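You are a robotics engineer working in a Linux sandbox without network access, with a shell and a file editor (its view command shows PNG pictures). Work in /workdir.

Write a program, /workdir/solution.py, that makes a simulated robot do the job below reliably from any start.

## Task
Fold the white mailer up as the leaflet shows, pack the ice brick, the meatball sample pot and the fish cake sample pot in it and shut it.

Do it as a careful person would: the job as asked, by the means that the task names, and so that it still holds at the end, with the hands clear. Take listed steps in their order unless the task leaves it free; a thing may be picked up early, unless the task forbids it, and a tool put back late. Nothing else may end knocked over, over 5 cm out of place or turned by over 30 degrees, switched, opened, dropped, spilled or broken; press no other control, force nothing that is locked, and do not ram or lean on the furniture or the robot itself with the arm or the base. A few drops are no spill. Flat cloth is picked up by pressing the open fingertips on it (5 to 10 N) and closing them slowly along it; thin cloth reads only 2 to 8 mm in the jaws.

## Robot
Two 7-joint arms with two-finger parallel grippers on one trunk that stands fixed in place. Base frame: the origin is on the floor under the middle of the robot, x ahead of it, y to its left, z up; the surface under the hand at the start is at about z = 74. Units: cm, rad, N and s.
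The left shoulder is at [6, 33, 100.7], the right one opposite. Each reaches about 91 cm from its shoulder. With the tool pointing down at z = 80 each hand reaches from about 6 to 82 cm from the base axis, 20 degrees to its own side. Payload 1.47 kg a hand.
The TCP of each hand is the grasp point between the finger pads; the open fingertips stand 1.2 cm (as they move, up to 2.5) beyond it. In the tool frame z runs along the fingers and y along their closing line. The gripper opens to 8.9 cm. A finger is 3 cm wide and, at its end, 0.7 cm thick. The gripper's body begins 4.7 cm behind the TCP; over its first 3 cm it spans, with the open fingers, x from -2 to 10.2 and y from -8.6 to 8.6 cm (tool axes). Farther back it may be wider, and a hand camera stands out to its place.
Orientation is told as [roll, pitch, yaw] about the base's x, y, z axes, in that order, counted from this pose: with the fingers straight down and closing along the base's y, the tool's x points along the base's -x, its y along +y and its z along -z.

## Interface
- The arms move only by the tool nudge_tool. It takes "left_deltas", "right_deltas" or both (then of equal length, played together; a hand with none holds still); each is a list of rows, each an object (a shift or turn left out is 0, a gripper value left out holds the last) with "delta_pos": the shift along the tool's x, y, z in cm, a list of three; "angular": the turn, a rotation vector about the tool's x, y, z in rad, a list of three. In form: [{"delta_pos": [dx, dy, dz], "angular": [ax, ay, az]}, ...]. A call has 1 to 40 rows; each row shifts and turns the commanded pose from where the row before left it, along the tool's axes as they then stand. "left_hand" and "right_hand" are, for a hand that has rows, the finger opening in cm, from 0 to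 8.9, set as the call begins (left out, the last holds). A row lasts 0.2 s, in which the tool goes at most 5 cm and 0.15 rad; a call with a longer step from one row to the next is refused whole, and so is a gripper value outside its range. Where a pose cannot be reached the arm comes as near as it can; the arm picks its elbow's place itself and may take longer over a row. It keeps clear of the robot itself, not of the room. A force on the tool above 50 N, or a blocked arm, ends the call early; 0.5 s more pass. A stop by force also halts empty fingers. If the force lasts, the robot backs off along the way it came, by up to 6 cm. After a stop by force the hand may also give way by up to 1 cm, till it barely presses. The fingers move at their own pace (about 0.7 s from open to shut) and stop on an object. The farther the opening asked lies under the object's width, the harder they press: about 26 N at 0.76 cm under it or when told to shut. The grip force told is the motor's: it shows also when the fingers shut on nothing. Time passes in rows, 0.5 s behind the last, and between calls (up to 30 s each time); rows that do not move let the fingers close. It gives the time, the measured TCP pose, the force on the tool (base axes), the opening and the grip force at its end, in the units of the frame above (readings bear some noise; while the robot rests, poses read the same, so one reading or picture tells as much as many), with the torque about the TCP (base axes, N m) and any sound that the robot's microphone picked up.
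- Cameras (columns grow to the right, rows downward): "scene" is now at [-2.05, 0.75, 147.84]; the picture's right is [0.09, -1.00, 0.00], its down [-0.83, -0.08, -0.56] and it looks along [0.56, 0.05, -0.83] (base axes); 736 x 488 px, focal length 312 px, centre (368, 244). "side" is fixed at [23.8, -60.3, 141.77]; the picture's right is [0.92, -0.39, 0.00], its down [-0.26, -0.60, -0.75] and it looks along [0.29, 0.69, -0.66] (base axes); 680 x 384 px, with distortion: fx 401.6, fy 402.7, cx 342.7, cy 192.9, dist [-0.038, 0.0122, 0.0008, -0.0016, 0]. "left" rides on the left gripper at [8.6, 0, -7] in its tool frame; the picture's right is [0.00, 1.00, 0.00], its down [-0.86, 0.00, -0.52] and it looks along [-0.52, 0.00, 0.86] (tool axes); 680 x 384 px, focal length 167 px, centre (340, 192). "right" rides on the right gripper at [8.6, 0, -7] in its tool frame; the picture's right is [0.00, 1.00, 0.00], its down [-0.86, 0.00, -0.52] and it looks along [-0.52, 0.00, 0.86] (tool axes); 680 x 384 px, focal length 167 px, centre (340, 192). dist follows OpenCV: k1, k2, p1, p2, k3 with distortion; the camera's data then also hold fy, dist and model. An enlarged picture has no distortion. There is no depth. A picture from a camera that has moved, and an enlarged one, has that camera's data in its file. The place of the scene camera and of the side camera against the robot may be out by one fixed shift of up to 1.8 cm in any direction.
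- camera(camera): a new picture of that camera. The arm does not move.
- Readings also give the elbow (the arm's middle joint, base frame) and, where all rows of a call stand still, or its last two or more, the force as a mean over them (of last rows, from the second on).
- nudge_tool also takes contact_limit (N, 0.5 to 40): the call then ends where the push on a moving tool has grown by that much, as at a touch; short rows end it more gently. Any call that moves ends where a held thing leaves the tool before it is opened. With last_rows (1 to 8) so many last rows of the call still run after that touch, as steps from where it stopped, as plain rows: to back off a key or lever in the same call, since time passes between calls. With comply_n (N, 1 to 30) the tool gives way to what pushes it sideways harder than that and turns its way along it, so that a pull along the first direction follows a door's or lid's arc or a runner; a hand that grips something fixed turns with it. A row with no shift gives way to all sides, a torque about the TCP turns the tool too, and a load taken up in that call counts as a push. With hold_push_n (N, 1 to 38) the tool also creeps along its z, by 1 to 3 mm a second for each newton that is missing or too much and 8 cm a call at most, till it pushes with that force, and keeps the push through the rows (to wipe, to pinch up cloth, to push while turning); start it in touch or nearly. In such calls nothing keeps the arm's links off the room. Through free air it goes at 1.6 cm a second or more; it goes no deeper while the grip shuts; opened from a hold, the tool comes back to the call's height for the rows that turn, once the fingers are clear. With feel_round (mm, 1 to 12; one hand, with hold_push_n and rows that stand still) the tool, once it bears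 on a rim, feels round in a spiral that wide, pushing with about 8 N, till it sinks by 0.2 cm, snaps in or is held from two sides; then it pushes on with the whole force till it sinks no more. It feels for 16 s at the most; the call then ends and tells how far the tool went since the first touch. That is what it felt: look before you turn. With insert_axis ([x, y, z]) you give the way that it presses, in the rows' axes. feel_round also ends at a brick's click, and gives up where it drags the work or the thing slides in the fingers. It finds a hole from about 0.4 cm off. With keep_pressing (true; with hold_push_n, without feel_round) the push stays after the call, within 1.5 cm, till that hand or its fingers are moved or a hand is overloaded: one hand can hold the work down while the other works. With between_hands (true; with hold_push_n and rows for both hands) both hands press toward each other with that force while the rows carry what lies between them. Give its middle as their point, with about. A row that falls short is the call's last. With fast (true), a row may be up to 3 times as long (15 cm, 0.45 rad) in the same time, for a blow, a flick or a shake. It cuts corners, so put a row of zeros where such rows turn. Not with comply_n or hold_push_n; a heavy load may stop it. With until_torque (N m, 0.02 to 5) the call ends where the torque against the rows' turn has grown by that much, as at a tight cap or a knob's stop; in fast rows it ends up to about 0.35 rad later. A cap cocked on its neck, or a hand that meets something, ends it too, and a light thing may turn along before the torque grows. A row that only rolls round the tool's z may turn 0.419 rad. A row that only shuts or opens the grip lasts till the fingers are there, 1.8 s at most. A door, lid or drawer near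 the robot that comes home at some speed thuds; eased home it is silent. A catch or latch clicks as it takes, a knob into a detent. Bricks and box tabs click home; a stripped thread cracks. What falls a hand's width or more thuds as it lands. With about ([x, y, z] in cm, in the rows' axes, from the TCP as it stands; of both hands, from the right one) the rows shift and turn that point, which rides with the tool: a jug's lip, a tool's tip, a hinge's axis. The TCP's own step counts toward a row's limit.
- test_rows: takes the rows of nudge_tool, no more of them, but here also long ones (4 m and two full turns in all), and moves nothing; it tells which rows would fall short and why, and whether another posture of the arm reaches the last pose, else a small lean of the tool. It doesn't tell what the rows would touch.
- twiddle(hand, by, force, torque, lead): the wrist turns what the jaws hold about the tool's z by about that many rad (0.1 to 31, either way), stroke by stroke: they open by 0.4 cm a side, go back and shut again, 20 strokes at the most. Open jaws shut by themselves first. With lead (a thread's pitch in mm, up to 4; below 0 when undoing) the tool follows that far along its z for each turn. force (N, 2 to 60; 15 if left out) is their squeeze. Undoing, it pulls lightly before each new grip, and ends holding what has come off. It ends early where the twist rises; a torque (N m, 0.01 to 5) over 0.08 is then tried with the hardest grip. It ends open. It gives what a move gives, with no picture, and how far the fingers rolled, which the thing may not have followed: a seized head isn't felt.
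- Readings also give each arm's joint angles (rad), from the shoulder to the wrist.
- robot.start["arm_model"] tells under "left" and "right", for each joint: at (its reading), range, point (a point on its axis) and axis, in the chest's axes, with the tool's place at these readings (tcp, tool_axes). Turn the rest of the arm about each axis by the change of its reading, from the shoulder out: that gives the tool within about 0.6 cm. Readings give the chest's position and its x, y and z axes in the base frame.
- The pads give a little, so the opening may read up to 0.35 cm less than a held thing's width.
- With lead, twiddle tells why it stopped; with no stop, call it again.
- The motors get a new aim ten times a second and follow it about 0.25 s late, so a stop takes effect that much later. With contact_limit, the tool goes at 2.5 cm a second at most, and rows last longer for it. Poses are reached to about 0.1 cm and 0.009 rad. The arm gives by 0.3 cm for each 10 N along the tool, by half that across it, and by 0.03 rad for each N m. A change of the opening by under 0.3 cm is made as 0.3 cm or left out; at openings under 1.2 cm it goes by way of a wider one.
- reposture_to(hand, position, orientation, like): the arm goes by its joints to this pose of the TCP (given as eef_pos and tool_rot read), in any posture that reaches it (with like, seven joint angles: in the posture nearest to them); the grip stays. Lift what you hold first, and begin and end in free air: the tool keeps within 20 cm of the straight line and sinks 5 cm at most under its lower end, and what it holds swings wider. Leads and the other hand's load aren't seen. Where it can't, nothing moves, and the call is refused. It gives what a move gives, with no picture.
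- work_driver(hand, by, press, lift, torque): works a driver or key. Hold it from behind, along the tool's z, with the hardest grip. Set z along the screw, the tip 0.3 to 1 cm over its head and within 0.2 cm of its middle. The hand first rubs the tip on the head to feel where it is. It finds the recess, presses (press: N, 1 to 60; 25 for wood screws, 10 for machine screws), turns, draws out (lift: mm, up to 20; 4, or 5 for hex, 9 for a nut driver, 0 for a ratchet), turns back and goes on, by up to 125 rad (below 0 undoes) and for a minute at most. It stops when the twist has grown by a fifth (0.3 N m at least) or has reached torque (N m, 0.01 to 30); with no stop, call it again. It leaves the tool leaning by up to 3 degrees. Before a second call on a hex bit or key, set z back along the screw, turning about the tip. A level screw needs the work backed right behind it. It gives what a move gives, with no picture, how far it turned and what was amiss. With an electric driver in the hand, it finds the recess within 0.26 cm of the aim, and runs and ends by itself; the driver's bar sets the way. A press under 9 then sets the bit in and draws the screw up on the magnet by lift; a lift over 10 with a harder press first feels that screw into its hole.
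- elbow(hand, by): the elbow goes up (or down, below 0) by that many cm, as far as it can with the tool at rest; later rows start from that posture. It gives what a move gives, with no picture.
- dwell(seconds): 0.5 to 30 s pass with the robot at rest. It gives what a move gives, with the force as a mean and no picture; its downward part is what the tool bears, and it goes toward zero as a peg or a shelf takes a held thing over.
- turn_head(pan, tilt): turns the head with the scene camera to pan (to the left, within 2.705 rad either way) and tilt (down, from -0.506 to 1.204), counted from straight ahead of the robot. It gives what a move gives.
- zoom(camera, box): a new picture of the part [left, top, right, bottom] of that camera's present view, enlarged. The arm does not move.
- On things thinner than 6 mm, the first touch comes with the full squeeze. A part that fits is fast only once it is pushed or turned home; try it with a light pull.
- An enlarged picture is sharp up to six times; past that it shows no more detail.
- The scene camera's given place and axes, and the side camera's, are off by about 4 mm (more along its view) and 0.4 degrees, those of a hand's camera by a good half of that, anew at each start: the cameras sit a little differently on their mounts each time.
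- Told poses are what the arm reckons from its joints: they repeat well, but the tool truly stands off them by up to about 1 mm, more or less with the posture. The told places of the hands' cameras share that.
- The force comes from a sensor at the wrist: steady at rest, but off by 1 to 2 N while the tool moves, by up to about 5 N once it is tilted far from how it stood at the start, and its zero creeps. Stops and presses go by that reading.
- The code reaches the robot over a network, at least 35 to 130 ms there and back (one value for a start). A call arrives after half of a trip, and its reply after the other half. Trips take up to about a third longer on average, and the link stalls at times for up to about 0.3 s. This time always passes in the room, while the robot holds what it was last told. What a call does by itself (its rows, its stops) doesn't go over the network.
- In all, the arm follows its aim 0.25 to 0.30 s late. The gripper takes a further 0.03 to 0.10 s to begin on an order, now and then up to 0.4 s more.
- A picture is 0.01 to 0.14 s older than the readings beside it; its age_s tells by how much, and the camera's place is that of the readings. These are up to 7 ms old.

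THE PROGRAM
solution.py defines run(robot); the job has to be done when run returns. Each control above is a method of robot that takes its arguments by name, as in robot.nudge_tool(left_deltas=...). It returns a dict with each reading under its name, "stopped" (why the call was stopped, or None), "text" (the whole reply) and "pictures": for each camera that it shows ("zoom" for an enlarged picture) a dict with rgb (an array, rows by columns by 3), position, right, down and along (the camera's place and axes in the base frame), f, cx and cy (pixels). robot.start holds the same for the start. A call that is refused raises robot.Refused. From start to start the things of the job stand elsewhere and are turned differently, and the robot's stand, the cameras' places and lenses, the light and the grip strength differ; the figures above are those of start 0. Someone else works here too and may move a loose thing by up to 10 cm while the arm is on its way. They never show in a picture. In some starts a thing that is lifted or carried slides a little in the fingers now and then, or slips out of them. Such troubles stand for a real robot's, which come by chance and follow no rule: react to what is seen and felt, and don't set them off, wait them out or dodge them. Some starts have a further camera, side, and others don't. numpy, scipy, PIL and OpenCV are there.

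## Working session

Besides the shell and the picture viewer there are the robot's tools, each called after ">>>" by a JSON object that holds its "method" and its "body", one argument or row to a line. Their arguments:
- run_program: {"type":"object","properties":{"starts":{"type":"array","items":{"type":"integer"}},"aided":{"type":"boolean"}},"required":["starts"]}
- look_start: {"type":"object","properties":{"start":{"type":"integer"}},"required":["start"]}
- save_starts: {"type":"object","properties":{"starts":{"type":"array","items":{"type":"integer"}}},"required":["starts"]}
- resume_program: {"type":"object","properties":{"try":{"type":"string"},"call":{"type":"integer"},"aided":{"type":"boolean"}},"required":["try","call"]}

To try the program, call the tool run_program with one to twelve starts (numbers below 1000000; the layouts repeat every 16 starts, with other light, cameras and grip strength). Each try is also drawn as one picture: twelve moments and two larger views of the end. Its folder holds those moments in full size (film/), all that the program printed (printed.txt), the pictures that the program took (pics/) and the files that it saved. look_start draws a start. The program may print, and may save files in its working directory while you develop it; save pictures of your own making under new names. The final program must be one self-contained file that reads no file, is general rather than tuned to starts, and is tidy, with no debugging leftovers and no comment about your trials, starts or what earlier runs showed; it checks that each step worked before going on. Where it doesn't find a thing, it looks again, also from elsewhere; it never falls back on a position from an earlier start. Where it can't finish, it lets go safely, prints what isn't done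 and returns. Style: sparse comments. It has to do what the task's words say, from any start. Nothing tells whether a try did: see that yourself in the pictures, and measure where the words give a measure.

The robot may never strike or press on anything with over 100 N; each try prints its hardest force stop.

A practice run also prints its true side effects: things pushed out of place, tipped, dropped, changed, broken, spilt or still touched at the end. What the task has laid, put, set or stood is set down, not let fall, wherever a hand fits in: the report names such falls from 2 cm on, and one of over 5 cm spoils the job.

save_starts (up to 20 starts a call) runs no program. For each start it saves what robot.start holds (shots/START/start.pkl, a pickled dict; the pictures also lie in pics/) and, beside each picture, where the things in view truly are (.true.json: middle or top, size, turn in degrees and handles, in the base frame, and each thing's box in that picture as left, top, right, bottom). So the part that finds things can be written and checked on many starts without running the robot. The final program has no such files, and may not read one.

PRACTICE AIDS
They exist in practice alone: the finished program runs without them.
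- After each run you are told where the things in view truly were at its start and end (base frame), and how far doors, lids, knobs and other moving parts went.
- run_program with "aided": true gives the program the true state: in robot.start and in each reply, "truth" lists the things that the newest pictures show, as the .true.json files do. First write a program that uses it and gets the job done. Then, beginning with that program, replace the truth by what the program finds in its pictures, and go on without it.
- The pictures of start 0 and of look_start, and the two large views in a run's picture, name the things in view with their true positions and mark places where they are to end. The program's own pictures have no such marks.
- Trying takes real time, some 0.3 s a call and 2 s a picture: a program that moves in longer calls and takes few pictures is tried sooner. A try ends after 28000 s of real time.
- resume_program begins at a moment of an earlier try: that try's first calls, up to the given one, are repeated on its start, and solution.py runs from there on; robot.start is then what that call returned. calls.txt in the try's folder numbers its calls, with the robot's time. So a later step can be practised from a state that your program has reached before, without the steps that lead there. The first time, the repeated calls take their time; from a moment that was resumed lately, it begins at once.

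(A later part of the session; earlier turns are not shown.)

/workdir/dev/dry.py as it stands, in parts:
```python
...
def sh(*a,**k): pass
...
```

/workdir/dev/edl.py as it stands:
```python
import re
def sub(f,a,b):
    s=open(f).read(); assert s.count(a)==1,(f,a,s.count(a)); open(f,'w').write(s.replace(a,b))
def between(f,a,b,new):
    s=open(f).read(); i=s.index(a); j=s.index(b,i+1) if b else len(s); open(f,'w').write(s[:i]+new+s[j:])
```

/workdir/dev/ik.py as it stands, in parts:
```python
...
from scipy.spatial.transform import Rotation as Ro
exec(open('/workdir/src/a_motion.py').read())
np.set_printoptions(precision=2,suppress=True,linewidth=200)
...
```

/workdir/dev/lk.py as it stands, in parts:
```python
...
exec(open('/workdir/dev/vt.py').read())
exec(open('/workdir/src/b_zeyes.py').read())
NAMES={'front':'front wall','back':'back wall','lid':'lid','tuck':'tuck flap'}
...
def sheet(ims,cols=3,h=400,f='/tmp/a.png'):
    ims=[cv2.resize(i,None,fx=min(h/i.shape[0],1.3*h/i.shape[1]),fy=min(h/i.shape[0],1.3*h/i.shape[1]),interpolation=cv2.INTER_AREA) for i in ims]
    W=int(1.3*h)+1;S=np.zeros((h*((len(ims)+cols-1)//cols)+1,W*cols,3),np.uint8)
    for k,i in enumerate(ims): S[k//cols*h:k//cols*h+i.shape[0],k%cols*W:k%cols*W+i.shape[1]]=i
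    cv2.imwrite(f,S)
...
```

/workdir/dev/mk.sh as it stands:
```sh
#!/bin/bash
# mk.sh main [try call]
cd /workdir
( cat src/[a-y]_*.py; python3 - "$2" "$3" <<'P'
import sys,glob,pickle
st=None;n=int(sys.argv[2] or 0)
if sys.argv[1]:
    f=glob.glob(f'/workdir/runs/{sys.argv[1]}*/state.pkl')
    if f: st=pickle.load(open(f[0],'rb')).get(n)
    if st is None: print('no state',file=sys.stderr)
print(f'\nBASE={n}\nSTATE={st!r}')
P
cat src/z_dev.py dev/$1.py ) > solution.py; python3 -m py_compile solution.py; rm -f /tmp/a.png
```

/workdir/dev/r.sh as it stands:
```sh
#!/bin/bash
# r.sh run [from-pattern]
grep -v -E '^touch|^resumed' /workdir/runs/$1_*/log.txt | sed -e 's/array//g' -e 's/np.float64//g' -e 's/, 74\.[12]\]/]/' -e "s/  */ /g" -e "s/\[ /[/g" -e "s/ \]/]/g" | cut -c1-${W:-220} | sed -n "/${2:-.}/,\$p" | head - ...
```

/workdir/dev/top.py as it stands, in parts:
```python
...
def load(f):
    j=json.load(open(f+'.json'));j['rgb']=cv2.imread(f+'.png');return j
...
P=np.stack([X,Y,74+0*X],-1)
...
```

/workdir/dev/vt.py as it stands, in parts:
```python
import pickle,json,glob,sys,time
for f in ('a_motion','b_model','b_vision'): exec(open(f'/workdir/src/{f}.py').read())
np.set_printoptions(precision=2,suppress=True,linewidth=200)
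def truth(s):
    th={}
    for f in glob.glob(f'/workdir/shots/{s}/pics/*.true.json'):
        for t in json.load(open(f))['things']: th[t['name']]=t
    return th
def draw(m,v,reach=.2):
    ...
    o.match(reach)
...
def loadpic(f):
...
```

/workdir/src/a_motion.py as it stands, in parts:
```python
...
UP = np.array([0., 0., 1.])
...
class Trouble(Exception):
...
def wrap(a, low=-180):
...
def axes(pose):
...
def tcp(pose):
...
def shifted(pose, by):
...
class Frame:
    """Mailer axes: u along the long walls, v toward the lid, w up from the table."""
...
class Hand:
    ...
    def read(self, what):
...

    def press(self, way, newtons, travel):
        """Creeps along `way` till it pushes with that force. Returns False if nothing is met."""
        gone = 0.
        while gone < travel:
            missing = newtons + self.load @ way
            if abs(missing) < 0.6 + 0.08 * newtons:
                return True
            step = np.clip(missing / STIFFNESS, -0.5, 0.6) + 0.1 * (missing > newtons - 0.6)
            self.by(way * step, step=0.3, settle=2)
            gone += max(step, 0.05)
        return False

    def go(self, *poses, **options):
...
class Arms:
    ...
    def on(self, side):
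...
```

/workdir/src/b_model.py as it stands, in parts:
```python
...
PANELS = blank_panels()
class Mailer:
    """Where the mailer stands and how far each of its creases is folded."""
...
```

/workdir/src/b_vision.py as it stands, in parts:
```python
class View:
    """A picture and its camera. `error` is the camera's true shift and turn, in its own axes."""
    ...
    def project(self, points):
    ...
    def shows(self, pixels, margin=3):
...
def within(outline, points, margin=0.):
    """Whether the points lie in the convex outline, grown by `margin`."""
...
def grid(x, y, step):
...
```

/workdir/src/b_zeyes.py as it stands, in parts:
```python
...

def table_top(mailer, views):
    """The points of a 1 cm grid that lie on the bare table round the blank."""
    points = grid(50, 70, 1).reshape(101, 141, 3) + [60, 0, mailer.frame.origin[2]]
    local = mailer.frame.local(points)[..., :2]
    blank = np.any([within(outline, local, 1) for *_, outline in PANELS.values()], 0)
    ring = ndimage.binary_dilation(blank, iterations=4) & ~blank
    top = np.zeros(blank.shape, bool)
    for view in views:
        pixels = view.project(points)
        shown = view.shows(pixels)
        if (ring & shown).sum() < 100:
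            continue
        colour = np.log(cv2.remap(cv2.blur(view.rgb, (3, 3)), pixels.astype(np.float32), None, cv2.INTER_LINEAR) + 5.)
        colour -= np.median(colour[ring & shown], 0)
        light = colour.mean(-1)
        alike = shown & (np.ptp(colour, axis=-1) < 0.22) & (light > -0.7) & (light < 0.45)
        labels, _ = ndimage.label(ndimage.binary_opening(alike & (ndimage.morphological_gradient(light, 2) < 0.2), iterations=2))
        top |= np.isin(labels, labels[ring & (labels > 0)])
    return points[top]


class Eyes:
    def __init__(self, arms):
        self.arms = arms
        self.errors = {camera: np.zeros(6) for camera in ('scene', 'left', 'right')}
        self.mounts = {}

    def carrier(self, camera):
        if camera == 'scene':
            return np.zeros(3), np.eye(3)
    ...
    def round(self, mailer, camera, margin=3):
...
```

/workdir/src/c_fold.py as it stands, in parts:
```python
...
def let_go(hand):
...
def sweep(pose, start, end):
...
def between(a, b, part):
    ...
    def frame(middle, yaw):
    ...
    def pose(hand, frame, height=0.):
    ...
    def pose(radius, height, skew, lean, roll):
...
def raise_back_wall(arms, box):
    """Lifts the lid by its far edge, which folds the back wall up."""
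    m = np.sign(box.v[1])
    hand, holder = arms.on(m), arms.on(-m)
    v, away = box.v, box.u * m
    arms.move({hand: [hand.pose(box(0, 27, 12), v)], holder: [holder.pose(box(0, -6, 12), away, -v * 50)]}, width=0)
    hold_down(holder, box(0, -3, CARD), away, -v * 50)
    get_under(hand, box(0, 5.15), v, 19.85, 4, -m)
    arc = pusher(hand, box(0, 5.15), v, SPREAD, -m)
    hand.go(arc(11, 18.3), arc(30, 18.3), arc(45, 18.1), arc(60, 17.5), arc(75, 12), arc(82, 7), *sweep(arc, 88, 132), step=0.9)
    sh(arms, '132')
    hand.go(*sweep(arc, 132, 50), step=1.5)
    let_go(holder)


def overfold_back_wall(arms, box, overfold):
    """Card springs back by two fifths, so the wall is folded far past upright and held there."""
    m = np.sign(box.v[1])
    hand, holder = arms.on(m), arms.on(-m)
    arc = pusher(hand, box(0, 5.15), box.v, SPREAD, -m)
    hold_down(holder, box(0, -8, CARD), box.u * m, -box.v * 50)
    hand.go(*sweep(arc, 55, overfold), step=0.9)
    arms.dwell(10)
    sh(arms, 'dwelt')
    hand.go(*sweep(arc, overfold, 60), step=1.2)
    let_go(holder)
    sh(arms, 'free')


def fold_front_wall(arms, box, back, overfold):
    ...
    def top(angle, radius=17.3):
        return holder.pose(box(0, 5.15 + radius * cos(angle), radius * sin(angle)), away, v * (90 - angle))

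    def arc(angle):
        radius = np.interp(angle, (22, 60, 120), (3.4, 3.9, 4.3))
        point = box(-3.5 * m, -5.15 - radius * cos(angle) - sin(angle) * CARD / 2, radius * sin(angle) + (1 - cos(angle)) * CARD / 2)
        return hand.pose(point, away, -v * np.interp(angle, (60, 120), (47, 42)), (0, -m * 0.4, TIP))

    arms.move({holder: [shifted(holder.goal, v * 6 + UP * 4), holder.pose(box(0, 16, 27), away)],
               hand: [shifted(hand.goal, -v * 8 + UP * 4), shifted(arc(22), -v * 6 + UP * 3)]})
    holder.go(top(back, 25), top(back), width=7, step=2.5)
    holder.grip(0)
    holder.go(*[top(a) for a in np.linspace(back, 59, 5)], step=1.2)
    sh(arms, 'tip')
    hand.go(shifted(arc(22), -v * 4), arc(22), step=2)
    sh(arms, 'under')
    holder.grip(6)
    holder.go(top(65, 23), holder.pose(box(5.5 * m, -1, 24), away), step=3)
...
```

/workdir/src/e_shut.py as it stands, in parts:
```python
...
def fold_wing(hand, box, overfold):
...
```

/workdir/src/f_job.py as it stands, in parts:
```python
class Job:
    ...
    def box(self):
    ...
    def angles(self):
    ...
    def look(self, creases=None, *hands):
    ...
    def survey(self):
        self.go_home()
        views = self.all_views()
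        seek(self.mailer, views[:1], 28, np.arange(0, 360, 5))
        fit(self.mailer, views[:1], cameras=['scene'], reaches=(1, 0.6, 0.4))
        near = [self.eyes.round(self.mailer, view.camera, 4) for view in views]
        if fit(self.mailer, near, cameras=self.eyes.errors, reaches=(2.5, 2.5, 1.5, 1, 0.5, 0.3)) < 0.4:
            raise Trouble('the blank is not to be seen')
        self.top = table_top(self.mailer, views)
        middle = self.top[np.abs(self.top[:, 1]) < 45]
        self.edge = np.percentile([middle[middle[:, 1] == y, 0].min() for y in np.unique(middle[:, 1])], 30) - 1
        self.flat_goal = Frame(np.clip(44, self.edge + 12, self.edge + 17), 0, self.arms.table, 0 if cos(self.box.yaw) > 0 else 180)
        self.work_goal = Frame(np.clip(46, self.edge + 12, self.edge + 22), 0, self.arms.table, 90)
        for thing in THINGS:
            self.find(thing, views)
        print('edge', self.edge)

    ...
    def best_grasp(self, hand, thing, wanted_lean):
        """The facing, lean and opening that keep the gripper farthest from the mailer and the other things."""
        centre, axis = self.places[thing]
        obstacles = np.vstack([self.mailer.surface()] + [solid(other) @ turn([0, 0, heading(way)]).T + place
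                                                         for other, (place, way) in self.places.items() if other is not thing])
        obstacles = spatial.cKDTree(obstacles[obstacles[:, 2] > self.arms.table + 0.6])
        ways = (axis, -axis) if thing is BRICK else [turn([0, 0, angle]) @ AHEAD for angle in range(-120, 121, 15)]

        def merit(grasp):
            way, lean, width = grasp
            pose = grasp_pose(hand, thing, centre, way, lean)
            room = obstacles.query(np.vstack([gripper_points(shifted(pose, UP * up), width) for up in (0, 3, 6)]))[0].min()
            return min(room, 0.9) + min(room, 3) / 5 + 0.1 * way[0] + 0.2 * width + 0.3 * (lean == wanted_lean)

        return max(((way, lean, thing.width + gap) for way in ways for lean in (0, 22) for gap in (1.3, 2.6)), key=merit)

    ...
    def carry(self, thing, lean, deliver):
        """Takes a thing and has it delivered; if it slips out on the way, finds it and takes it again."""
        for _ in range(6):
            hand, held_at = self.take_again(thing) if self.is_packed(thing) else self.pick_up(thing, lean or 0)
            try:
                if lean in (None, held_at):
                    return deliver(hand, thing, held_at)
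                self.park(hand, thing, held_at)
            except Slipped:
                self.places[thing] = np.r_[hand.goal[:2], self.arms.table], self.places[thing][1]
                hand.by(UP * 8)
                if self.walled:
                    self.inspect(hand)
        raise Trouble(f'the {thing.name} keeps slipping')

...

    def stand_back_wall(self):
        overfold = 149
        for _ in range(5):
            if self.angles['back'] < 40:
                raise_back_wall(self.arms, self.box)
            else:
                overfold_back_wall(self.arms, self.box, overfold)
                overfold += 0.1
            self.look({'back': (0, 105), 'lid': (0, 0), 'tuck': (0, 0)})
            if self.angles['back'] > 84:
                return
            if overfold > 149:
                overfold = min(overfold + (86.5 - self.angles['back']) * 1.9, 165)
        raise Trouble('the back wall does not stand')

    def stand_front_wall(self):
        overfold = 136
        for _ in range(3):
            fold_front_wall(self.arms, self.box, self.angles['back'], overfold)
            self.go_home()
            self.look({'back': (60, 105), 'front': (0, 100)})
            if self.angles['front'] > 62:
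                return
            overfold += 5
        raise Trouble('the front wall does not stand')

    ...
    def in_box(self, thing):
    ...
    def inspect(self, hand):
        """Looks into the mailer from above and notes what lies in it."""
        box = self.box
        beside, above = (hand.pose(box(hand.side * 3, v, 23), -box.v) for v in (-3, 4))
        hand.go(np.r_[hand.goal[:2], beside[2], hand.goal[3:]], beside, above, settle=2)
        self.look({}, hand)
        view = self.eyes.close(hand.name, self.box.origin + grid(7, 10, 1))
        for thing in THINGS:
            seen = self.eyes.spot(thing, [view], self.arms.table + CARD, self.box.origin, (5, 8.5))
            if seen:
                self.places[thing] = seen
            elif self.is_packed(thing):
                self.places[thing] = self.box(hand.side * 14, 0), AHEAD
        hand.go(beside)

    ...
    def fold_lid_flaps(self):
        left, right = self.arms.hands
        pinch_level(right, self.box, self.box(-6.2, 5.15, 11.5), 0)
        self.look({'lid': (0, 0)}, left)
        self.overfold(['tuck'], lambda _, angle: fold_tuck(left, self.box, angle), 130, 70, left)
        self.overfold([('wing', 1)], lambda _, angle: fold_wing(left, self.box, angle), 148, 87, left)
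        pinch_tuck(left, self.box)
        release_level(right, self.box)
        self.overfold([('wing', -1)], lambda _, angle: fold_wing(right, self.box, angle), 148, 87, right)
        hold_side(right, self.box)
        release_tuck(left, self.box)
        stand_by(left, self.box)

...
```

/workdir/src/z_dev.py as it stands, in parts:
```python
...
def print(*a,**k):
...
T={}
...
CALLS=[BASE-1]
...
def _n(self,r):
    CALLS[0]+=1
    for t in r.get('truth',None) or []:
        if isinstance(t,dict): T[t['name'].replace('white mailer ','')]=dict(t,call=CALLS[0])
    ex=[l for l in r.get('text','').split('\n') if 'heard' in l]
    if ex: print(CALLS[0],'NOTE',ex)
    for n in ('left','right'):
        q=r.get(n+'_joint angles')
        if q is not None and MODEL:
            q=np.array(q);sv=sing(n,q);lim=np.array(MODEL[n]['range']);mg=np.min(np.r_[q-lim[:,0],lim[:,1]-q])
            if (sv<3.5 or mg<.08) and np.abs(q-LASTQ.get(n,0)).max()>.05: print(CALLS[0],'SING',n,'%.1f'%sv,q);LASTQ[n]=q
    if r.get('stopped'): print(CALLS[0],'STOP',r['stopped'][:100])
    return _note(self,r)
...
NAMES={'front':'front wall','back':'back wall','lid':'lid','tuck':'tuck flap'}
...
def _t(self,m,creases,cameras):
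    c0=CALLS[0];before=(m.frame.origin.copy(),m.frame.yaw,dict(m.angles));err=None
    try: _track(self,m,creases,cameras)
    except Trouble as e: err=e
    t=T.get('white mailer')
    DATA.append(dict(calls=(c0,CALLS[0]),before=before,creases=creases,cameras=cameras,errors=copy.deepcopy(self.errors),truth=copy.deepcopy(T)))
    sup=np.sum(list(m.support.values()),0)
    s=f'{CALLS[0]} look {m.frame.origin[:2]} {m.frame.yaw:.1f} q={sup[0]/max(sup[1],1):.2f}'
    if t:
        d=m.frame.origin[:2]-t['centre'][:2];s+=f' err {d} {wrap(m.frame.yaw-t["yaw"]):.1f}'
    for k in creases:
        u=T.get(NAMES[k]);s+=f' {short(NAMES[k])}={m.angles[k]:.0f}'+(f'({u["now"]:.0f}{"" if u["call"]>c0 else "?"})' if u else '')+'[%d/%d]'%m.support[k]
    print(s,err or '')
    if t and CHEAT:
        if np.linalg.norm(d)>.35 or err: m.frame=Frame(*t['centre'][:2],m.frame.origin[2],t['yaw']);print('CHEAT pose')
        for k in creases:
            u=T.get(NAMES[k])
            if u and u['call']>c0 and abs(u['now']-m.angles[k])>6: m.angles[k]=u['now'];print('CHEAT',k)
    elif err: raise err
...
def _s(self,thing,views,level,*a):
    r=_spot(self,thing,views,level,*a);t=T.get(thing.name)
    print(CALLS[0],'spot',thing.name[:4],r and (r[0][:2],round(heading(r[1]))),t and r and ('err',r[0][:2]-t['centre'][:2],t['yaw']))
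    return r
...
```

```bash
cd /workdir; for r in 070 071 072; do echo "#### $r"; dev/r.sh $r | grep -v -E "spot.*(None None|err)|NOTE"; done
```

```text
#### 070
/workdir/runs/070_start1/log.txt:== survey 0 0.0
/workdir/runs/070_start1/log.txt:edge 43.4
/workdir/runs/070_start1/log.txt:== room 8 6.2
/workdir/runs/070_start1/log.txt:park ice brick [64. -44. 74.]
/workdir/runs/070_start1/log.txt:park meatball sample pot [60. 45. 74.]
/workdir/runs/070_start1/log.txt:park fish cake sample pot [49. 44. 74.]
/workdir/runs/070_start1/log.txt:== place 51 72.7
/workdir/runs/070_start1/log.txt:52 look [64.78 7.79] 136.4 q=1.00 err [0.18 0.09] 0.4 
/workdir/runs/070_start1/log.txt:64 look [57.71 0.74] 170.8 q=0.96 err [0.31 0.04] -0.2 
/workdir/runs/070_start1/log.txt:76 look [56.24 0.16] 176.7 q=0.95 err [0.34 0.06] 0.7 
/workdir/runs/070_start1/log.txt:78 STOP stopped in row 9 (left hand): the force on the tool changed by as much as was asked; the commanded p
/workdir/runs/070_start1/log.txt:81 STOP stopped in row 9 (right hand): the force on the tool changed by as much as was asked; the commanded 
/workdir/runs/070_start1/log.txt:levels [(74.27000485999838), (74.2800157949683)]
/workdir/runs/070_start1/log.txt:89 look [56.26 0.16] 176.7 q=0.94 err [0.26 0.06] 0.7 
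/workdir/runs/070_start1/log.txt:calibrated {'scene': ([-0.54, 1.19, 0.18, 0.17, -0.22, -0.23]), 'left': ([0.18, -0.17, 0.37, -0.03, -0.13, -0.07]), 'right': ([-0.11, -0.09, 0.47, 0.02, -0.17, 0.1])} [55.89 0.15 74.] 176
/workdir/runs/070_start1/log.txt:== back 110 181.9
/workdir/runs/070_start1/log.txt:128 look [56. 0.34] 176.9 q=0.81 err [-0. 0.04] -0.1 BW=67(67)[2/2] lid=0(1)[1/4] TF=-1(1)[19/23] 
/workdir/runs/070_start1/log.txt:136 look [55.94 0.39] 177.1 q=0.93 err [-0.06 0.09] 0.1 BW=88(82)[0/0] lid=0(1)[0/0] TF=-1(1)[0/0] 
/workdir/runs/070_start1/log.txt:CHEAT back
/workdir/runs/070_start1/log.txt:144 look [55.92 0.39] 177.2 q=0.93 err [-0.08 0.09] 0.2 BW=90(87)[0/0] lid=0(1)[0/0] TF=-1(1)[0/0] 
/workdir/runs/070_start1/log.txt:== front 144 268.2
/workdir/runs/070_start1/log.txt:162 SING right 3.2 [0.26 0.79 0.64 0.83 -0.44 1.62 0.78]
/workdir/runs/070_start1/log.txt:166 look [55.76 -0.11] 178.8 q=0.82 err [-0.04 0.09] -0.2 BW=75(75?)[0/2] FW=75(74?)[26/26] 
/workdir/runs/070_start1/log.txt:== turn 166 319.7
/workdir/runs/070_start1/log.txt:172 SING left 3.1 [0.34 1.02 0.37 0.81 -0.18 1.56 -0.98]
/workdir/runs/070_start1/log.txt:178 look [55.35 -0.06] 89.9 q=0.69 err [-0.05 0.04] -0.1 BW=75(75?)[27/36] FW=76(74?)[26/26] 
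/workdir/runs/070_start1/log.txt:== ears 178 343.9
/workdir/runs/070_start1/log.txt:188 look [55.17 -0.23] 89.8 q=0.58 err [-0.13 0.07] -0.2 BW=75(75)[3/34] 
/workdir/runs/070_start1/log.txt:205 look [55.26 -0.42] 89.8 q=0.46 err [-0.04 -0.02] -0.2 RBE=92(94)[17/25] RFE=89(90)[14/18] 
/workdir/runs/070_start1/log.txt:212 look [55.22 -0.19] 89.6 q=0.71 err [-0.08 0.01] -0.4 BW=77(77?)[30/44] FW=76(74?)[26/26] 
/workdir/runs/070_start1/log.txt:220 look [55.15 -0.07] 89.8 q=0.62 err [-0.05 0.03] -0.2 BW=76(77)[15/42] 
/workdir/runs/070_start1/log.txt:237 look [55.17 0.06] 89.7 q=0.46 err [-0.13 0.16] -0.3 LBE=93(94)[12/25] LFE=90(91)[18/18] 
/workdir/runs/070_start1/log.txt:== sides 237 468.0
/workdir/runs/070_start1/log.txt:252 look [55.06 0.03] 89.4 q=0.59 err [-0.04 0.13] -0.6 LOW=43(42?)[8/33] BW=88(87)[33/50] 
/workdir/runs/070_start1/log.txt:285 look [55.17 -0.09] 89.5 q=0.66 err [-0.13 0.01] -0.5 BW=89(88?)[22/52] FW=90(90?)[103/128] LOW=89(90)[8/43] 
/workdir/runs/070_start1/log.txt:295 look [55.12 -0.09] 89.1 q=0.69 err [-0.18 0.01] 0.1 BW=89(89)[13/50] 
/workdir/runs/070_start1/log.txt:306 look [55.06 -0.13] 89.1 q=0.66 err [-0.14 -0.03] 0.1 ROW=42(41?)[18/33] BW=89(89)[14/50] 
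/workdir/runs/070_start1/log.txt:338 look [55.09 -0.13] 89.1 q=0.66 err [-0.11 0.07] 0.1 BW=90(89?)[20/48] FW=90(91?)[120/128] ROW=90(90)[35/43] 
/workdir/runs/070_start1/log.txt:== ice brick 338 637.2
/workdir/runs/070_start1/log.txt:362 look [55.14 -0.6] 88.8 q=0.77 err [-0.06 0.] -0.2 
/workdir/runs/070_start1/log.txt:packed [-3.91 0.47]
/workdir/runs/070_start1/log.txt:== meatball sample pot 366 673.8
/workdir/runs/070_start1/log.txt:379 SING left 0.2 [0.46 1.05 0.05 0.42 0.15 2. 0.51]
/workdir/runs/070_start1/log.txt:TROUBLE a move ended early: left hand out of reach, approached as far as the arm can: row 3 (row 3: the arm is stretched; short by 2.8 cm and 0.0 rad)
/workdir/runs/070_start7/log.txt:== survey 0 0.0
/workdir/runs/070_start7/log.txt:edge 33.0
/workdir/runs/070_start7/log.txt:== room 8 5.9
/workdir/runs/070_start7/log.txt:park ice brick [64. -28. 74.]
/workdir/runs/070_start7/log.txt:park meatball sample pot [40. 44. 74.]
/workdir/runs/070_start7/log.txt:park fish cake sample pot [64. 31. 74.]
/workdir/runs/070_start7/log.txt:== place 46 66.0
/workdir/runs/070_start7/log.txt:47 look [55.62 3.38] 227.7 q=0.99 err [0.02 0.18] -0.3 
/workdir/runs/070_start7/log.txt:57 look [44.97 -0.63] 189.1 q=0.97 err [-0.03 0.17] 0.1 
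/workdir/runs/070_start7/log.txt:67 look [45.15 -0.26] 183.9 q=0.98 err [-0.05 0.24] -0.1 
/workdir/runs/070_start7/log.txt:69 STOP stopped in row 8 (left hand): the force on the tool changed by as much as was asked; the commanded p
/workdir/runs/070_start7/log.txt:74 STOP stopped in row 9 (right hand): the force on the tool changed by as much as was asked; the commanded 
/workdir/runs/070_start7/log.txt:levels [(74.25000971998705), (74.30000485999838)]
/workdir/runs/070_start7/log.txt:79 look [45.17 -0.27] 183.9 q=0.97 err [-0.03 0.23] -0.1 
/workdir/runs/070_start7/log.txt:calibrated {'scene': ([0.75, 0.94, -0.37, -0.18, 0.03, -0.25]), 'left': ([0.05, -0.07, -0.35, -0.25, 0.21, -0.3]), 'right': ([-0.09, -0.09, 0.38, -0.2 , -0.2 , -0.01])} [45.1 -0.49 74.] 1
/workdir/runs/070_start7/log.txt:== back 100 165.6
/workdir/runs/070_start7/log.txt:117 look [45.2 -0.36] 184.3 q=0.86 err [-0. -0.06] 0.3 BW=67(67)[2/2] lid=-0(1)[3/4] TF=4(1)[24/24] 
/workdir/runs/070_start7/log.txt:125 look [45.12 -0.27] 184.4 q=0.92 err [-0.08 -0.07] 0.4 BW=83(82)[1/2] lid=0(1)[2/4] TF=2(1)[31/32] 
/workdir/runs/070_start7/log.txt:133 look [45.11 -0.3] 184.5 q=0.80 err [-0.09 -0.] -0.5 BW=87(87)[0/2] lid=-0(1)[2/4] TF=2(1)[0/0] 
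/workdir/runs/070_start7/log.txt:== front 133 250.2
/workdir/runs/070_start7/log.txt:154 look [45.12 -0.51] 185.3 q=0.86 err [-0.08 -0.01] 0.3 BW=74(74)[1/2] FW=78(77)[26/26] 
/workdir/runs/070_start7/log.txt:== turn 154 298.4
/workdir/runs/070_start7/log.txt:166 look [45.89 -0.2] 89.8 q=0.66 err [-0.11 0.] -0.2 BW=74(75?)[30/36] FW=76(75?)[26/26] 
/workdir/runs/070_start7/log.txt:== ears 166 318.9
/workdir/runs/070_start7/log.txt:174 look [45.69 -0.24] 89.8 q=0.55 err [-0.21 0.06] -0.2 BW=74(75)[1/34] 
/workdir/runs/070_start7/log.txt:191 look [45.7 -0.26] 89.9 q=0.44 err [-0.1 0.04] -0.1 RBE=93(94)[15/25] RFE=91(92)[15/18] 
/workdir/runs/070_start7/log.txt:198 look [45.71 -0.26] 89.5 q=0.69 err [-0.09 0.04] -0.5 BW=77(78?)[24/44] FW=78(78?)[26/26] 
/workdir/runs/070_start7/log.txt:206 look [45.66 -0.27] 89.4 q=0.57 err [-0.14 -0.07] 0.4 BW=78(78)[3/42] 
/workdir/runs/070_start7/log.txt:219 look [45.67 -0.2] 89.2 q=0.54 err [-0.13 0.] 0.2 LBE=93(94)[16/25] LFE=89(90)[18/18] 
/workdir/runs/070_start7/log.txt:== sides 219 436.5
/workdir/runs/070_start7/log.txt:234 look [45.54 -0.21] 88.9 q=0.60 err [-0.16 -0.01] -0.1 LOW=43(42?)[15/35] BW=88(87)[6/50] 
/workdir/runs/070_start7/log.txt:266 look [45.68 -0.17] 89.3 q=0.68 err [-0.12 -0.07] 0.3 BW=89(89?)[25/52] FW=91(90?)[88/128] LOW=90(90)[33/43] 
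/workdir/runs/070_start7/log.txt:274 look [45.57 -0.16] 89.0 q=0.70 err [-0.13 -0.06] -0.0 BW=89(89)[15/50] 
/workdir/runs/070_start7/log.txt:285 look [45.5 -0.11] 89.0 q=0.65 err [-0.2 -0.01] 0.0 ROW=43(42?)[25/34] BW=89(89)[16/50] 
/workdir/runs/070_start7/log.txt:317 look [45.43 -0.12] 89.0 q=0.65 err [-0.27 -0.02] 0.0 BW=90(89?)[23/50] FW=90(90?)[122/128] ROW=87(90)[31/51] 
/workdir/runs/070_start7/log.txt:== ice brick 317 597.2
/workdir/runs/070_start7/log.txt:333 look [45.6 -0.76] 88.6 q=0.73 err [-0.1 -0.06] -0.4 
/workdir/runs/070_start7/log.txt:packed [-3.94 0.55]
/workdir/runs/070_start7/log.txt:== meatball sample pot 337 624.1
/workdir/runs/070_start7/log.txt:352 look [45.62 -0.74] 88.4 q=0.73 err [-0.08 -0.04] -0.6 
/workdir/runs/070_start7/log.txt:packed [1.79 2.33]
/workdir/runs/070_start7/log.txt:== fish cake sample pot 356 649.9
/workdir/runs/070_start7/log.txt:373 look [45.61 -0.7] 88.5 q=0.74 err [-0.09 -0.] -0.5 
/workdir/runs/070_start7/log.txt:packed [4.05 -1.52]
/workdir/runs/070_start7/log.txt:== flaps 377 677.6
/workdir/runs/070_start7/log.txt:383 look [45.43 -0.68] 88.2 q=0.63 err [-0.17 0.02] 0.2 lid=-0(0)[3/8] 
/workdir/runs/070_start7/log.txt:392 look [45.59 -0.64] 88.0 q=0.69 err [-0.01 -0.04] -0.0 TF=75(74)[83/89] 
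/workdir/runs/070_start7/log.txt:393 SING left 9.6 [0.21 0.56 -0.52 2.42 1.34 1.89 -2.98]
/workdir/runs/070_start7/log.txt:400 look [45.5 -0.62] 88.2 q=0.68 err [-0.1 -0.02] -0.8 RLW=86(88)[29/34] 
/workdir/runs/070_start7/log.txt:401 SING left 9.0 [0.39 0.63 -0.71 2.42 1.4 2. -3.01]
/workdir/runs/070_start7/log.txt:402 SING left 8.8 [0.5 0.58 -0.66 2.48 1.53 1.93 -2.98]
/workdir/runs/070_start7/log.txt:408 look [45.57 -0.63] 88.1 q=0.65 err [-0.03 -0.03] -0.9 RLW=95(98)[27/34] 
/workdir/runs/070_start7/log.txt:416 SING right 9.4 [0.11 0.5 -0.47 2.51 1.34 1.82 -3.02]
/workdir/runs/070_start7/log.txt:417 SING right 9.3 [0.19 0.45 -0.38 2.56 1.47 1.75 -3.]
/workdir/runs/070_start7/log.txt:423 look [45.33 -0.64] 88.9 q=0.58 err [-0.17 -0.04] -0.1 LLW=94(93)[28/34] 
/workdir/runs/070_start7/log.txt:== shut 430 820.2
/workdir/runs/070_start7/log.txt:432 look [45.41 -0.67] 88.4 q=0.66 err [-0.09 0.03] -0.6 lid=1(1)[16/36] TF=74(74)[88/89] 
/workdir/runs/070_start7/log.txt:458 look [45.74 -0.64] 86.7 q=0.56 err [-0.16 -0.04] -0.3 lid=93(91?)[60/150] 
/workdir/runs/070_start9/log.txt:== survey 0 0.0
/workdir/runs/070_start9/log.txt:edge 9.0
/workdir/runs/070_start9/log.txt:== room 8 6.2
/workdir/runs/070_start9/log.txt:park ice brick [35. -44. 74.]
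/workdir/runs/070_start9/log.txt:park fish cake sample pot [49. 26. 74.]
/workdir/runs/070_start9/log.txt:== place 34 47.0
/workdir/runs/070_start9/log.txt:35 look [45.59 -10.46] 105.6 q=1.00 err [-0.11 -0.16] -0.4 
/workdir/runs/070_start9/log.txt:TROUBLE a move ended early: right hand out of reach, approached as far as the arm can: row 18 (row 18: the arm would meet the robot's body; short by 0.7 cm and 0.0 rad)
#### 071
#### 072grep: /workdir/runs/071_*/log.txt: No such file or directory
grep: /workdir/runs/072_*/log.txt: No such file or directory
```

View /workdir/runs/070_start7/film.png

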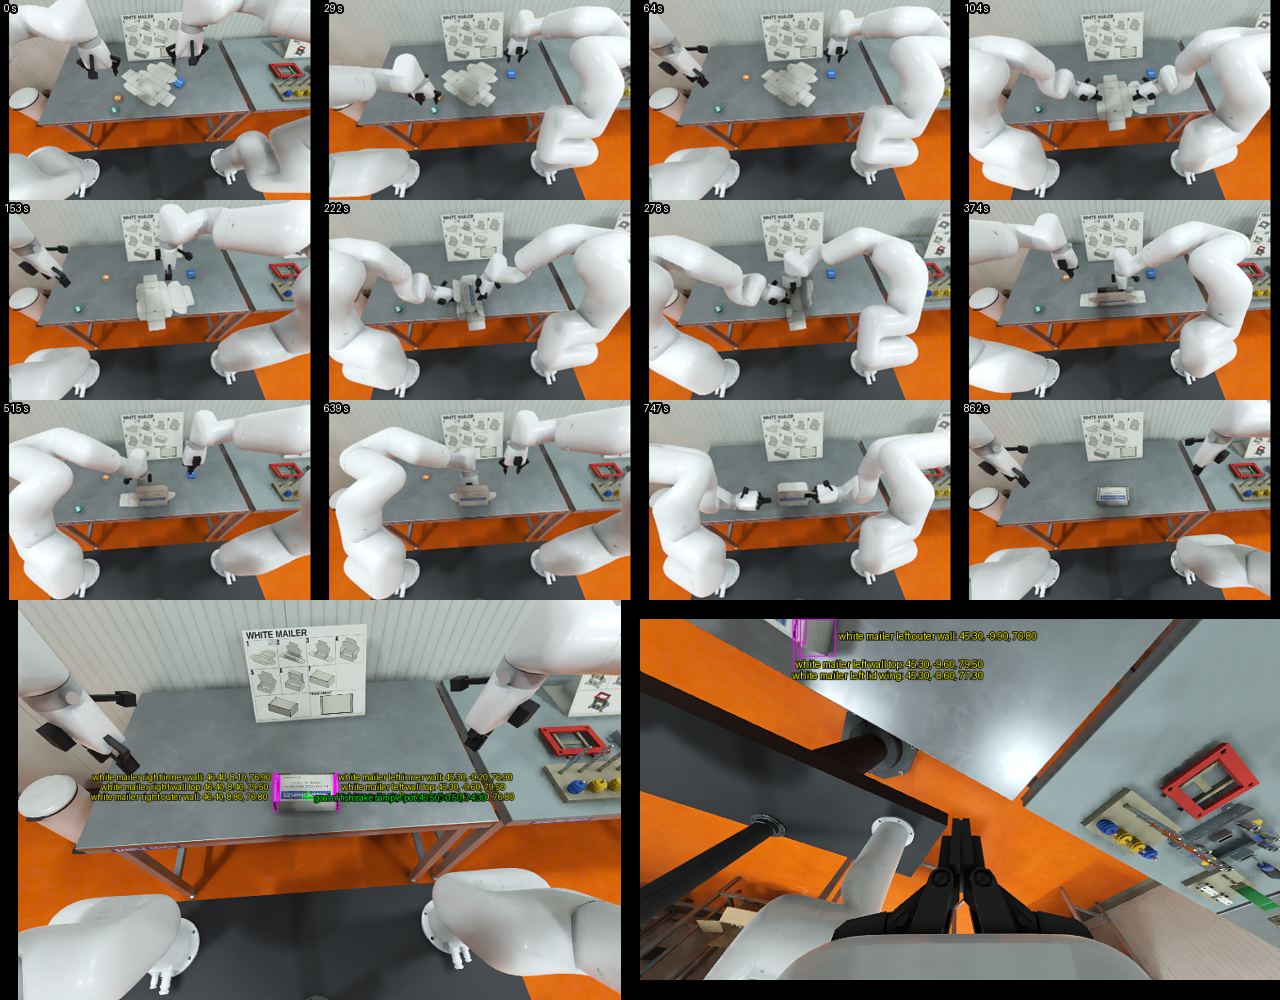

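```bash
cd /workdir && cat dev/top.py | head -30; python3 - <<'EOF'
import pickle,numpy as np
s=pickle.load(open('/workdir/shots/0/start.pkl','rb'));m=s['arm_model']['left']
print(np.round(m['range'],2).tolist());P=np.array(m['point']);print(P.round(1).tolist(),m['tcp']);print(np.linalg.norm(np.diff(np.vstack([P,m['tcp']]),axis=0),axis=1))
EOF
```

```text
import json,numpy as np,cv2,sys
def load(f):
    j=json.load(open(f+'.json'));j['rgb']=cv2.imread(f+'.png');return j
def proj(p,P):
    d=P-np.array(p['position']);z=d@np.array(p['along'])
    return np.stack([p['cx']+p['f']*(d@np.array(p['right']))/z,p['cy']+p['f']*(d@np.array(p['down']))/z],-1)
S=2.8
X,Y=np.meshgrid(np.arange(105,10,-1/S),np.arange(70,-70,-1/S),indexing='ij')
P=np.stack([X,Y,74+0*X],-1)
ims=[]
for s in range(16):
    p=load(f'shots/{s}/pics/000_scene');q=proj(p,P).astype(np.float32)
    im=cv2.remap(p['rgb'],q[...,0]-.5,q[...,1]-.5,cv2.INTER_LINEAR)
    for x in range(20,101,20): cv2.line(im,(0,int((105-x)*S)),(12,int((105-x)*S)),(0,0,255));cv2.putText(im,str(x),(12,int((105-x)*S)+4),0,.35,(0,0,255))
    for y in (-50,0,50): cv2.line(im,(int((70-y)*S),im.shape[0]),(int((70-y)*S),im.shape[0]-15),(0,0,255))
    cv2.putText(im,str(s),(350,15),0,.6,(0,0,255),2)
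    ims.append(im)
cv2.imwrite('/tmp/a.png',np.vstack([np.hstack(ims[i:i+4]) for i in range(0,16,4)]))
[[-3.05, 3.05], [-2.02, 2.06], [-3.05, 3.05], [-0.05, 3.16], [-3.05, 3.05], [-1.66, 3.11], [-3.05, 3.05]]
[[6.0, 33.0, 0.0], [6.0, 33.0, 0.0], [-2.6, 16.1, 22.4], [1.8, 17.2, 24.9], [33.5, 31.5, 29.8], [33.5, 31.5, 29.8], [40.1, 35.3, 20.1]] [40.17, 35.28, 5.15]
[ 0.         29.29605776  5.24427307 35.11999288  0.         12.32382246
 14.98008344]
```

```bash
cd /workdir && cat > dev/tt.py <<'EOF'
exec(open('/workdir/dev/lk.py').read())
def survey_views(d):
    return [View(c,loadpic(sorted(f for f in glob.glob(f'{d}/pics/*_{c}.png') if '/000_' not in f)[0][:-4]),np.zeros(6)) for c in('scene','left','right')]
def show(m,views,ims):
    pts=grid(50,70,1/3).reshape(301,421,3)+[60,0,74]
    for v in views:
        top=table_top(m,[v])
        im=cv2.remap(v.rgb[...,::-1].copy(),v.project(pts).astype(np.float32),None,cv2.INTER_LINEAR)
        for p in top: im[int(round((p[0]-10)*3)),int(round((p[1]+70)*3))]=(0,255,0)
        ims.append(im[::-1,::-1].copy())
if __name__=='__main__':
    ims=[]
    for d,s in (('runs/070_start9',9),('runs/070_start1',1)):
        t=truth(s)['white mailer'];m=Mailer(Frame(*t['centre'][:2],74,t['yaw']));show(m,survey_views(d),ims)
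    sheet(ims,3,301)
EOF
python3 dev/tt.py
```

```text
(no output)
```

View /tmp/a.png

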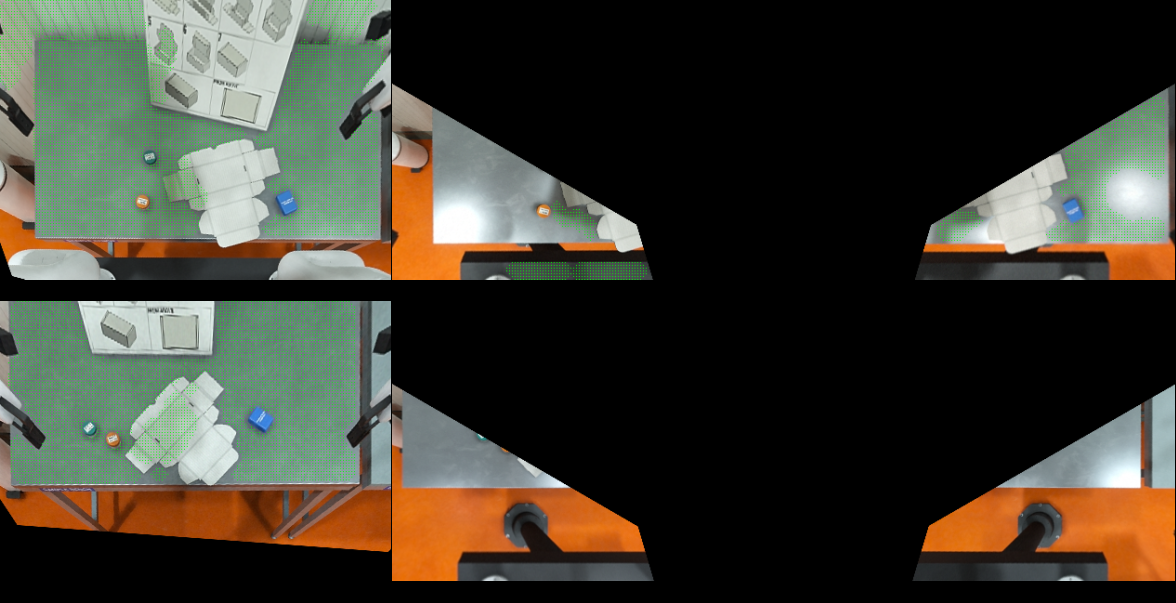

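```bash
cd /workdir && cat > /tmp/e1.py <<'EOF'
exec(open('/workdir/dev/edl.py').read())
f='/workdir/src/b_zeyes.py'
between(f,"def table_top(","class Eyes",'''def table_top(mailer, view):
    """The points of a 1 cm grid that lie on the bare table round the blank, and the x of its near edge."""
    points = grid(50, 70, 1).reshape(101, 141, 3) + [60, 0, mailer.frame.origin[2]]
    local, pixels = mailer.frame.local(points)[..., :2], view.project(points)
    blank = np.any([within(outline, local, 1) for *_, outline in PANELS.values()], 0)
    ring = ndimage.binary_dilation(blank, iterations=4) & ~blank & view.shows(pixels)
    colour = np.log(cv2.remap(cv2.blur(view.rgb, (3, 3)), pixels.astype(np.float32), None, cv2.INTER_LINEAR) + 5.)
    colour -= np.median(colour[ring], 0)
    light = colour.mean(-1)
    alike = view.shows(pixels) & (np.ptp(colour, axis=-1) < 0.22) & (light > -0.7) & (light < 0.45)
    labels, _ = ndimage.label(ndimage.binary_opening(alike & (ndimage.morphological_gradient(light, 2) < 0.2), iterations=2))
    top = (labels > 0) & (np.bincount(labels[ring], minlength=labels.max() + 1) > 0.08 * ring.sum())[labels]
    starts = np.bincount(top.argmax(0)[top.any(0)], minlength=3)
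    return points[top & ~blank], points[np.convolve(starts, (1, 2, 1), 'same').argmax(), 0, 0] - 1


''')
f='/workdir/src/f_job.py'
between(f,"        self.top = table_top(","        self.flat_goal =","        self.top, self.edge = table_top(self.mailer, views[0])\n")
sub(f,"        hand.go(np.r_[hand.goal[:2], beside[2], hand.goal[3:]], beside, above, settle=2)","        hand.go(beside, above, settle=2)")
sub(f,"                if self.walled:\n","                if self.walled and np.all(np.abs(self.in_box(thing)) < (17, 12)):\n")
between(f,"    def stand_back_wall(","    def stand_front_wall(",'''    def stand_back_wall(self):
        hand, overfold = self.arms.on(self.box.v[1]), 157
        creases = {'back': (0, 105), 'lid': (0, 0), 'tuck': (0, 0)}
        for _ in range(5):
            if self.angles['back'] < 40:
                raise_back_wall(self.arms, self.box)
                self.look(creases)
            else:
                overfold_back_wall(self.arms, self.box, overfold)
                self.look(creases, hand)
                overfold += 3
            if self.angles['back'] > 83:
                return
        if self.angles['back'] < 75:
            raise Trouble('the back wall does not stand')

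''')
sub(f,"self.overfold([('wing', 1)], lambda _, angle: fold_wing(left, self.box, angle), 148, 87, left)","self.overfold([('wing', 1)], lambda _, angle: fold_wing(left, self.box, angle), 152, 85, left)")
sub(f,"self.overfold([('wing', -1)], lambda _, angle: fold_wing(right, self.box, angle), 148, 87, right)","self.overfold([('wing', -1)], lambda _, angle: fold_wing(right, self.box, angle), 152, 85, right)")
sub(f,"            return min(room, 0.9) + min(room, 3) / 5 + 0.1 * way[0] + 0.2 * width + 0.3 * (lean == wanted_lean)",
"""            strain = max(hand.stretch(shifted(pose, UP * 9)) - 61, 0)
            return min(room, 0.9) + min(room, 3) / 5 + 0.1 * way[0] + 0.2 * width + 0.3 * (lean == wanted_lean) - strain / 3""")
sub(f,"for angle in range(-120, 121, 15)]","for angle in range(-135, 136, 15)]")
f='/workdir/src/a_motion.py'
sub(f,"    def press(self,",'''    def stretch(self, pose):
        """How far the wrist is from the shoulder in this pose; the straight arm spans 65 cm."""
        along = axes(pose)[:, 2]
        arm = tcp(pose) - 24.7 * along - self.shoulder
        return np.hypot(arm @ along, np.linalg.norm(np.cross(arm, along)) - 7.6)

    def press(self,''')
f='/workdir/src/c_fold.py'
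sub(f,'''    hand.go(*sweep(arc, 55, overfold), step=0.9)
''','''    hand.go(shifted(arc(55), box.v * 5 + UP * min(hand.goal[2] - arc(55)[2], 14)), shifted(arc(55), box.v * 2))
    hand.go(*sweep(arc, 55, overfold), step=0.9)
''')
sub(f,'''    let_go(holder)
    sh(arms, 'free')


def fold_front''','''    let_go(holder)
    hand.go(shifted(hand.goal, box.v * 7 + UP * 7), hand.pose(box(0, 16, 22), box.v), hand.pose(box(0, 11, 25), box.v), settle=2)
    sh(arms, 'free')


def fold_front''')
sub(f,"[shifted(holder.goal, v * 6 + UP * 4), holder.pose(box(0, 16, 27), away)]","[holder.pose(box(0, 16, 27), away)]")
sub(f,"hand: [shifted(hand.goal, -v * 8 + UP * 4), shifted(arc(22), -v * 6 + UP * 3)]})","hand: [hand.pose(box(0, -16, 7), away, -v * 50), shifted(arc(22), -v * 6 + UP * 3)]}, width=0)")
EOF
python3 /tmp/e1.py; cat > /tmp/t.py <<'EOF'
exec(open('/workdir/dev/tt.py').read().split('def show')[0])
for s in range(16):
    t=truth(s)['white mailer'];m=Mailer(Frame(*t['centre'][:2],74,t['yaw']))
    top,e=table_top(m,View('scene',loadpic(f'/workdir/shots/{s}/pics/000_scene'),np.zeros(6)));print(s,e,len(top),end=' | ')
for d,s in (('runs/070_start9',9),('runs/070_start1',1),('runs/070_start7',7),('runs/056_start3',3)):
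    t=truth(s)['white mailer'];m=Mailer(Frame(*t['centre'][:2],74,t['yaw']));top,e=table_top(m,survey_views(d)[0]);print(s,e,len(top))
EOF
python3 /tmp/t.py; sed -i 's#/workdir/runs/$1_\*/log.txt#/workdir/runs/$1*/log.txt -h#' dev/r.sh; cat dev/dry.py | head -60
```

```text
0 30.0 7273 | 1 45.0 3567 | 2 34.0 4866 | 3 22.0 5592 | 4 42.0 3713 | 5 32.0 5412 | 6 35.0 5419 | 7 34.0 5704 | 8 29.0 5960 | 9 25.0 5919 | 10 24.0 5897 | 11 23.0 5574 | 12 28.0 6615 | 13 39.0 4057 | 14 24.0 5087 | 15 34.0 5162 | 9 25.0 7186
1 45.0 5587
7 34.0 6213
3 22.0 6698
"""kinematic dry run: python3 dev/dry.py edge yaw0 [x0 y0]"""
import pickle,sys,glob,inspect
for f in sorted(glob.glob('/workdir/src/[a-y]_*.py')): exec(compile(open(f).read(),f,'exec'))
Ro=Rotation
np.set_printoptions(precision=2,suppress=True,linewidth=200)
st=pickle.load(open('/workdir/shots/3/start.pkl','rb'))
def rv(w,a):
    K=np.array([[0,-w[2],w[1]],[w[2],0,-w[0]],[-w[1],w[0],0]]);return np.eye(3)+np.sin(a)*K+(1-np.cos(a))*K@K
M={n:{k:np.array(v) for k,v in m.items() if k in('at','point','axis','tcp','tool_axes','range')} for n,m in st['arm_model'].items() if n in('left','right')}
def fk(name,q):
    m=M[name];R=np.eye(3);t=np.zeros(3);P=[];W=[]
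    for a,p,w,qq in zip(m['at'],m['point'],m['axis'],q):
        p=R@p+t;w=R@w;w/=np.linalg.norm(w);P.append(p);W.append(w)
        r=rv(w,qq-a);R=r@R;t=r@(t-p)+p
    x=R@m['tcp']+t;ax=R@m['tool_axes'].T;P=np.array(P);W=np.array(W)
    J=np.hstack([np.cross(W,x-P),W*20]).T
    o=np.array([0,0,100.7])
    return x+o,ax,J,P+o
def step_ik(name,q,p,n=3):
    T,A=tcp(p),axes(p)
    for it in range(n):
        x,ax,J,P=fk(name,q)
        e=np.r_[T-x,Ro.from_matrix(A@ax.T).as_rotvec()*20]
        q=np.clip(q+J.T@np.linalg.solve(J@J.T+.1*np.eye(6),e),*M[name]['range'].T)
    return q,np.linalg.norm(e),np.linalg.svd(J)[1][-1],P
LOG={}
def sh(*a,**k): pass
def bw(): return ''
def where():
    return next((f.function for f in inspect.stack(0)[2:] if f.function not in('go','by','grip','move','press','bear_down','hold_down','let_go','<lambda>','fold')),'?')
def move(self,paths,step=4.5,width=None,settle=0,**k):
    w=where()
    for hand,path in interpolate(paths,step,0).items():
        for p in path:
            q,e,s,P=step_ik(hand.name,hand.q,p)
            LOG.setdefault((w,hand.name),[]).append((s,np.abs(q-hand.q).max(),e,np.min(np.r_[q-M[hand.name]['range'][:,0],M[hand.name]['range'][:,1]-q]),q,p,P))
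            hand.q=q
        hand.goal=path[-1]
        if width is not None: hand.w=width
    return True
def home(self):
    self.goal=np.array([38,38*self.side,102,150*self.side,0,0.]);self.q=step_ik(self.name,np.array([-0.15,-0.35,0,2.1,0,1.4,-0.6]),self.goal,20)[0]
Arms.move=move;Hand.home=home;Hand.measured=lambda s:s.goal;Hand.press=lambda *a:True;Arms.dwell=lambda *a:None;Hand.tare=lambda s:None
Hand.width=property(lambda s:s.w)
def bear_down(*a): pass
class R: start={}
def report(smin=2.2):
    for (w,n),l in LOG.items():
        s,dq,e,m=(np.array([x[i] for x in l]) for i in range(4))
        if s.min()<smin or dq.max()>.3 or e.max()>.1 or m.min()<.1:
            i=s.argmin() if m.min()>=.1 else m.argmin()
            print(f'  {w:20s}{n:6s} s={s.min():.1f} dq={dq.max():.2f} e={e.max():.2f} lim={m.min():.2f}',l[i][4],l[i][5].round())
    LOG.clear()
def flat(x,yaw):
    J=Job(R);J.go_home();A=J.arms;box=Frame(x,0,74,yaw)
    raise_back_wall(A,box);overfold_back_wall(A,box,149);fold_front_wall(A,box,87,136);J.go_home()
    carry_by_front(A.on(-box.v[1]),box,Frame(max(x,44),0,74,90))
def work(x):
    J=Job(R);J.go_home();A=J.arms;J.mailer.frame=Frame(x,0,74,90);J.look=lambda *a:J.angles.update({k:88 if k!='lid' else 0 for k in PANELS})
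    for h in A.hands: stand_by(h,J.box)
```

```bash
cd /workdir && sed -i 's/self.edge + 12/self.edge + 10/g' src/f_job.py && sed -i 's/self.edge + 17/self.edge + 18/' src/f_job.py && python3 - <<'EOF'
exec(open('/workdir/dev/edl.py').read())
f='/workdir/src/z_dev.py'
sub(f,"    if r.get('stopped'): print(CALLS[0],'STOP',r['stopped'][:100])","    if r.get('stopped') and 'as was asked' not in r['stopped']: print(CALLS[0],'STOP',r['stopped'][:100])")
sub(f,"""    print(s,err or '')
""","""    odd=err or sup[0]/max(sup[1],1)<.42 or not t or np.linalg.norm(d)>.3 or abs(wrap(m.frame.yaw-t["yaw"]))>1.2 or any(NAMES[k] in T and T[NAMES[k]]['call']>c0 and abs(T[NAMES[k]]['now']-m.angles[k])>3.5 for k in creases) or CALLS[0]-c0>len(cameras)
    print('!!' if odd else '..',s,err or '')
""")
sub(f,"""    print(CALLS[0],'spot',""","""    print('!!' if t and r and np.linalg.norm(r[0][:2]-t['centre'][:2])>.45 and len(views)==1 else '..',CALLS[0],'spot',""")
EOF
sed -i "s/'^touch|^resumed'/\"^touch|^resumed|^\${A:-\\\\.\\\\.}\"/" dev/r.sh; cat dev/r.sh; dev/mk.sh full
```

```text
#!/bin/bash
# r.sh run [from-pattern]
grep -v -E "^touch|^resumed|^${A:-\.\.}" /workdir/runs/$1*/log.txt -h | sed -e 's/array//g' -e 's/np.float64//g' -e 's/, 74\.[12]\]/]/' -e "s/  */ /g" -e "s/\[ /[/g" -e "s/ \]/]/g" | cut -c1-${W:-220} | sed -n "/${2:-.}/,\$p" | head -${3:-200}
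```

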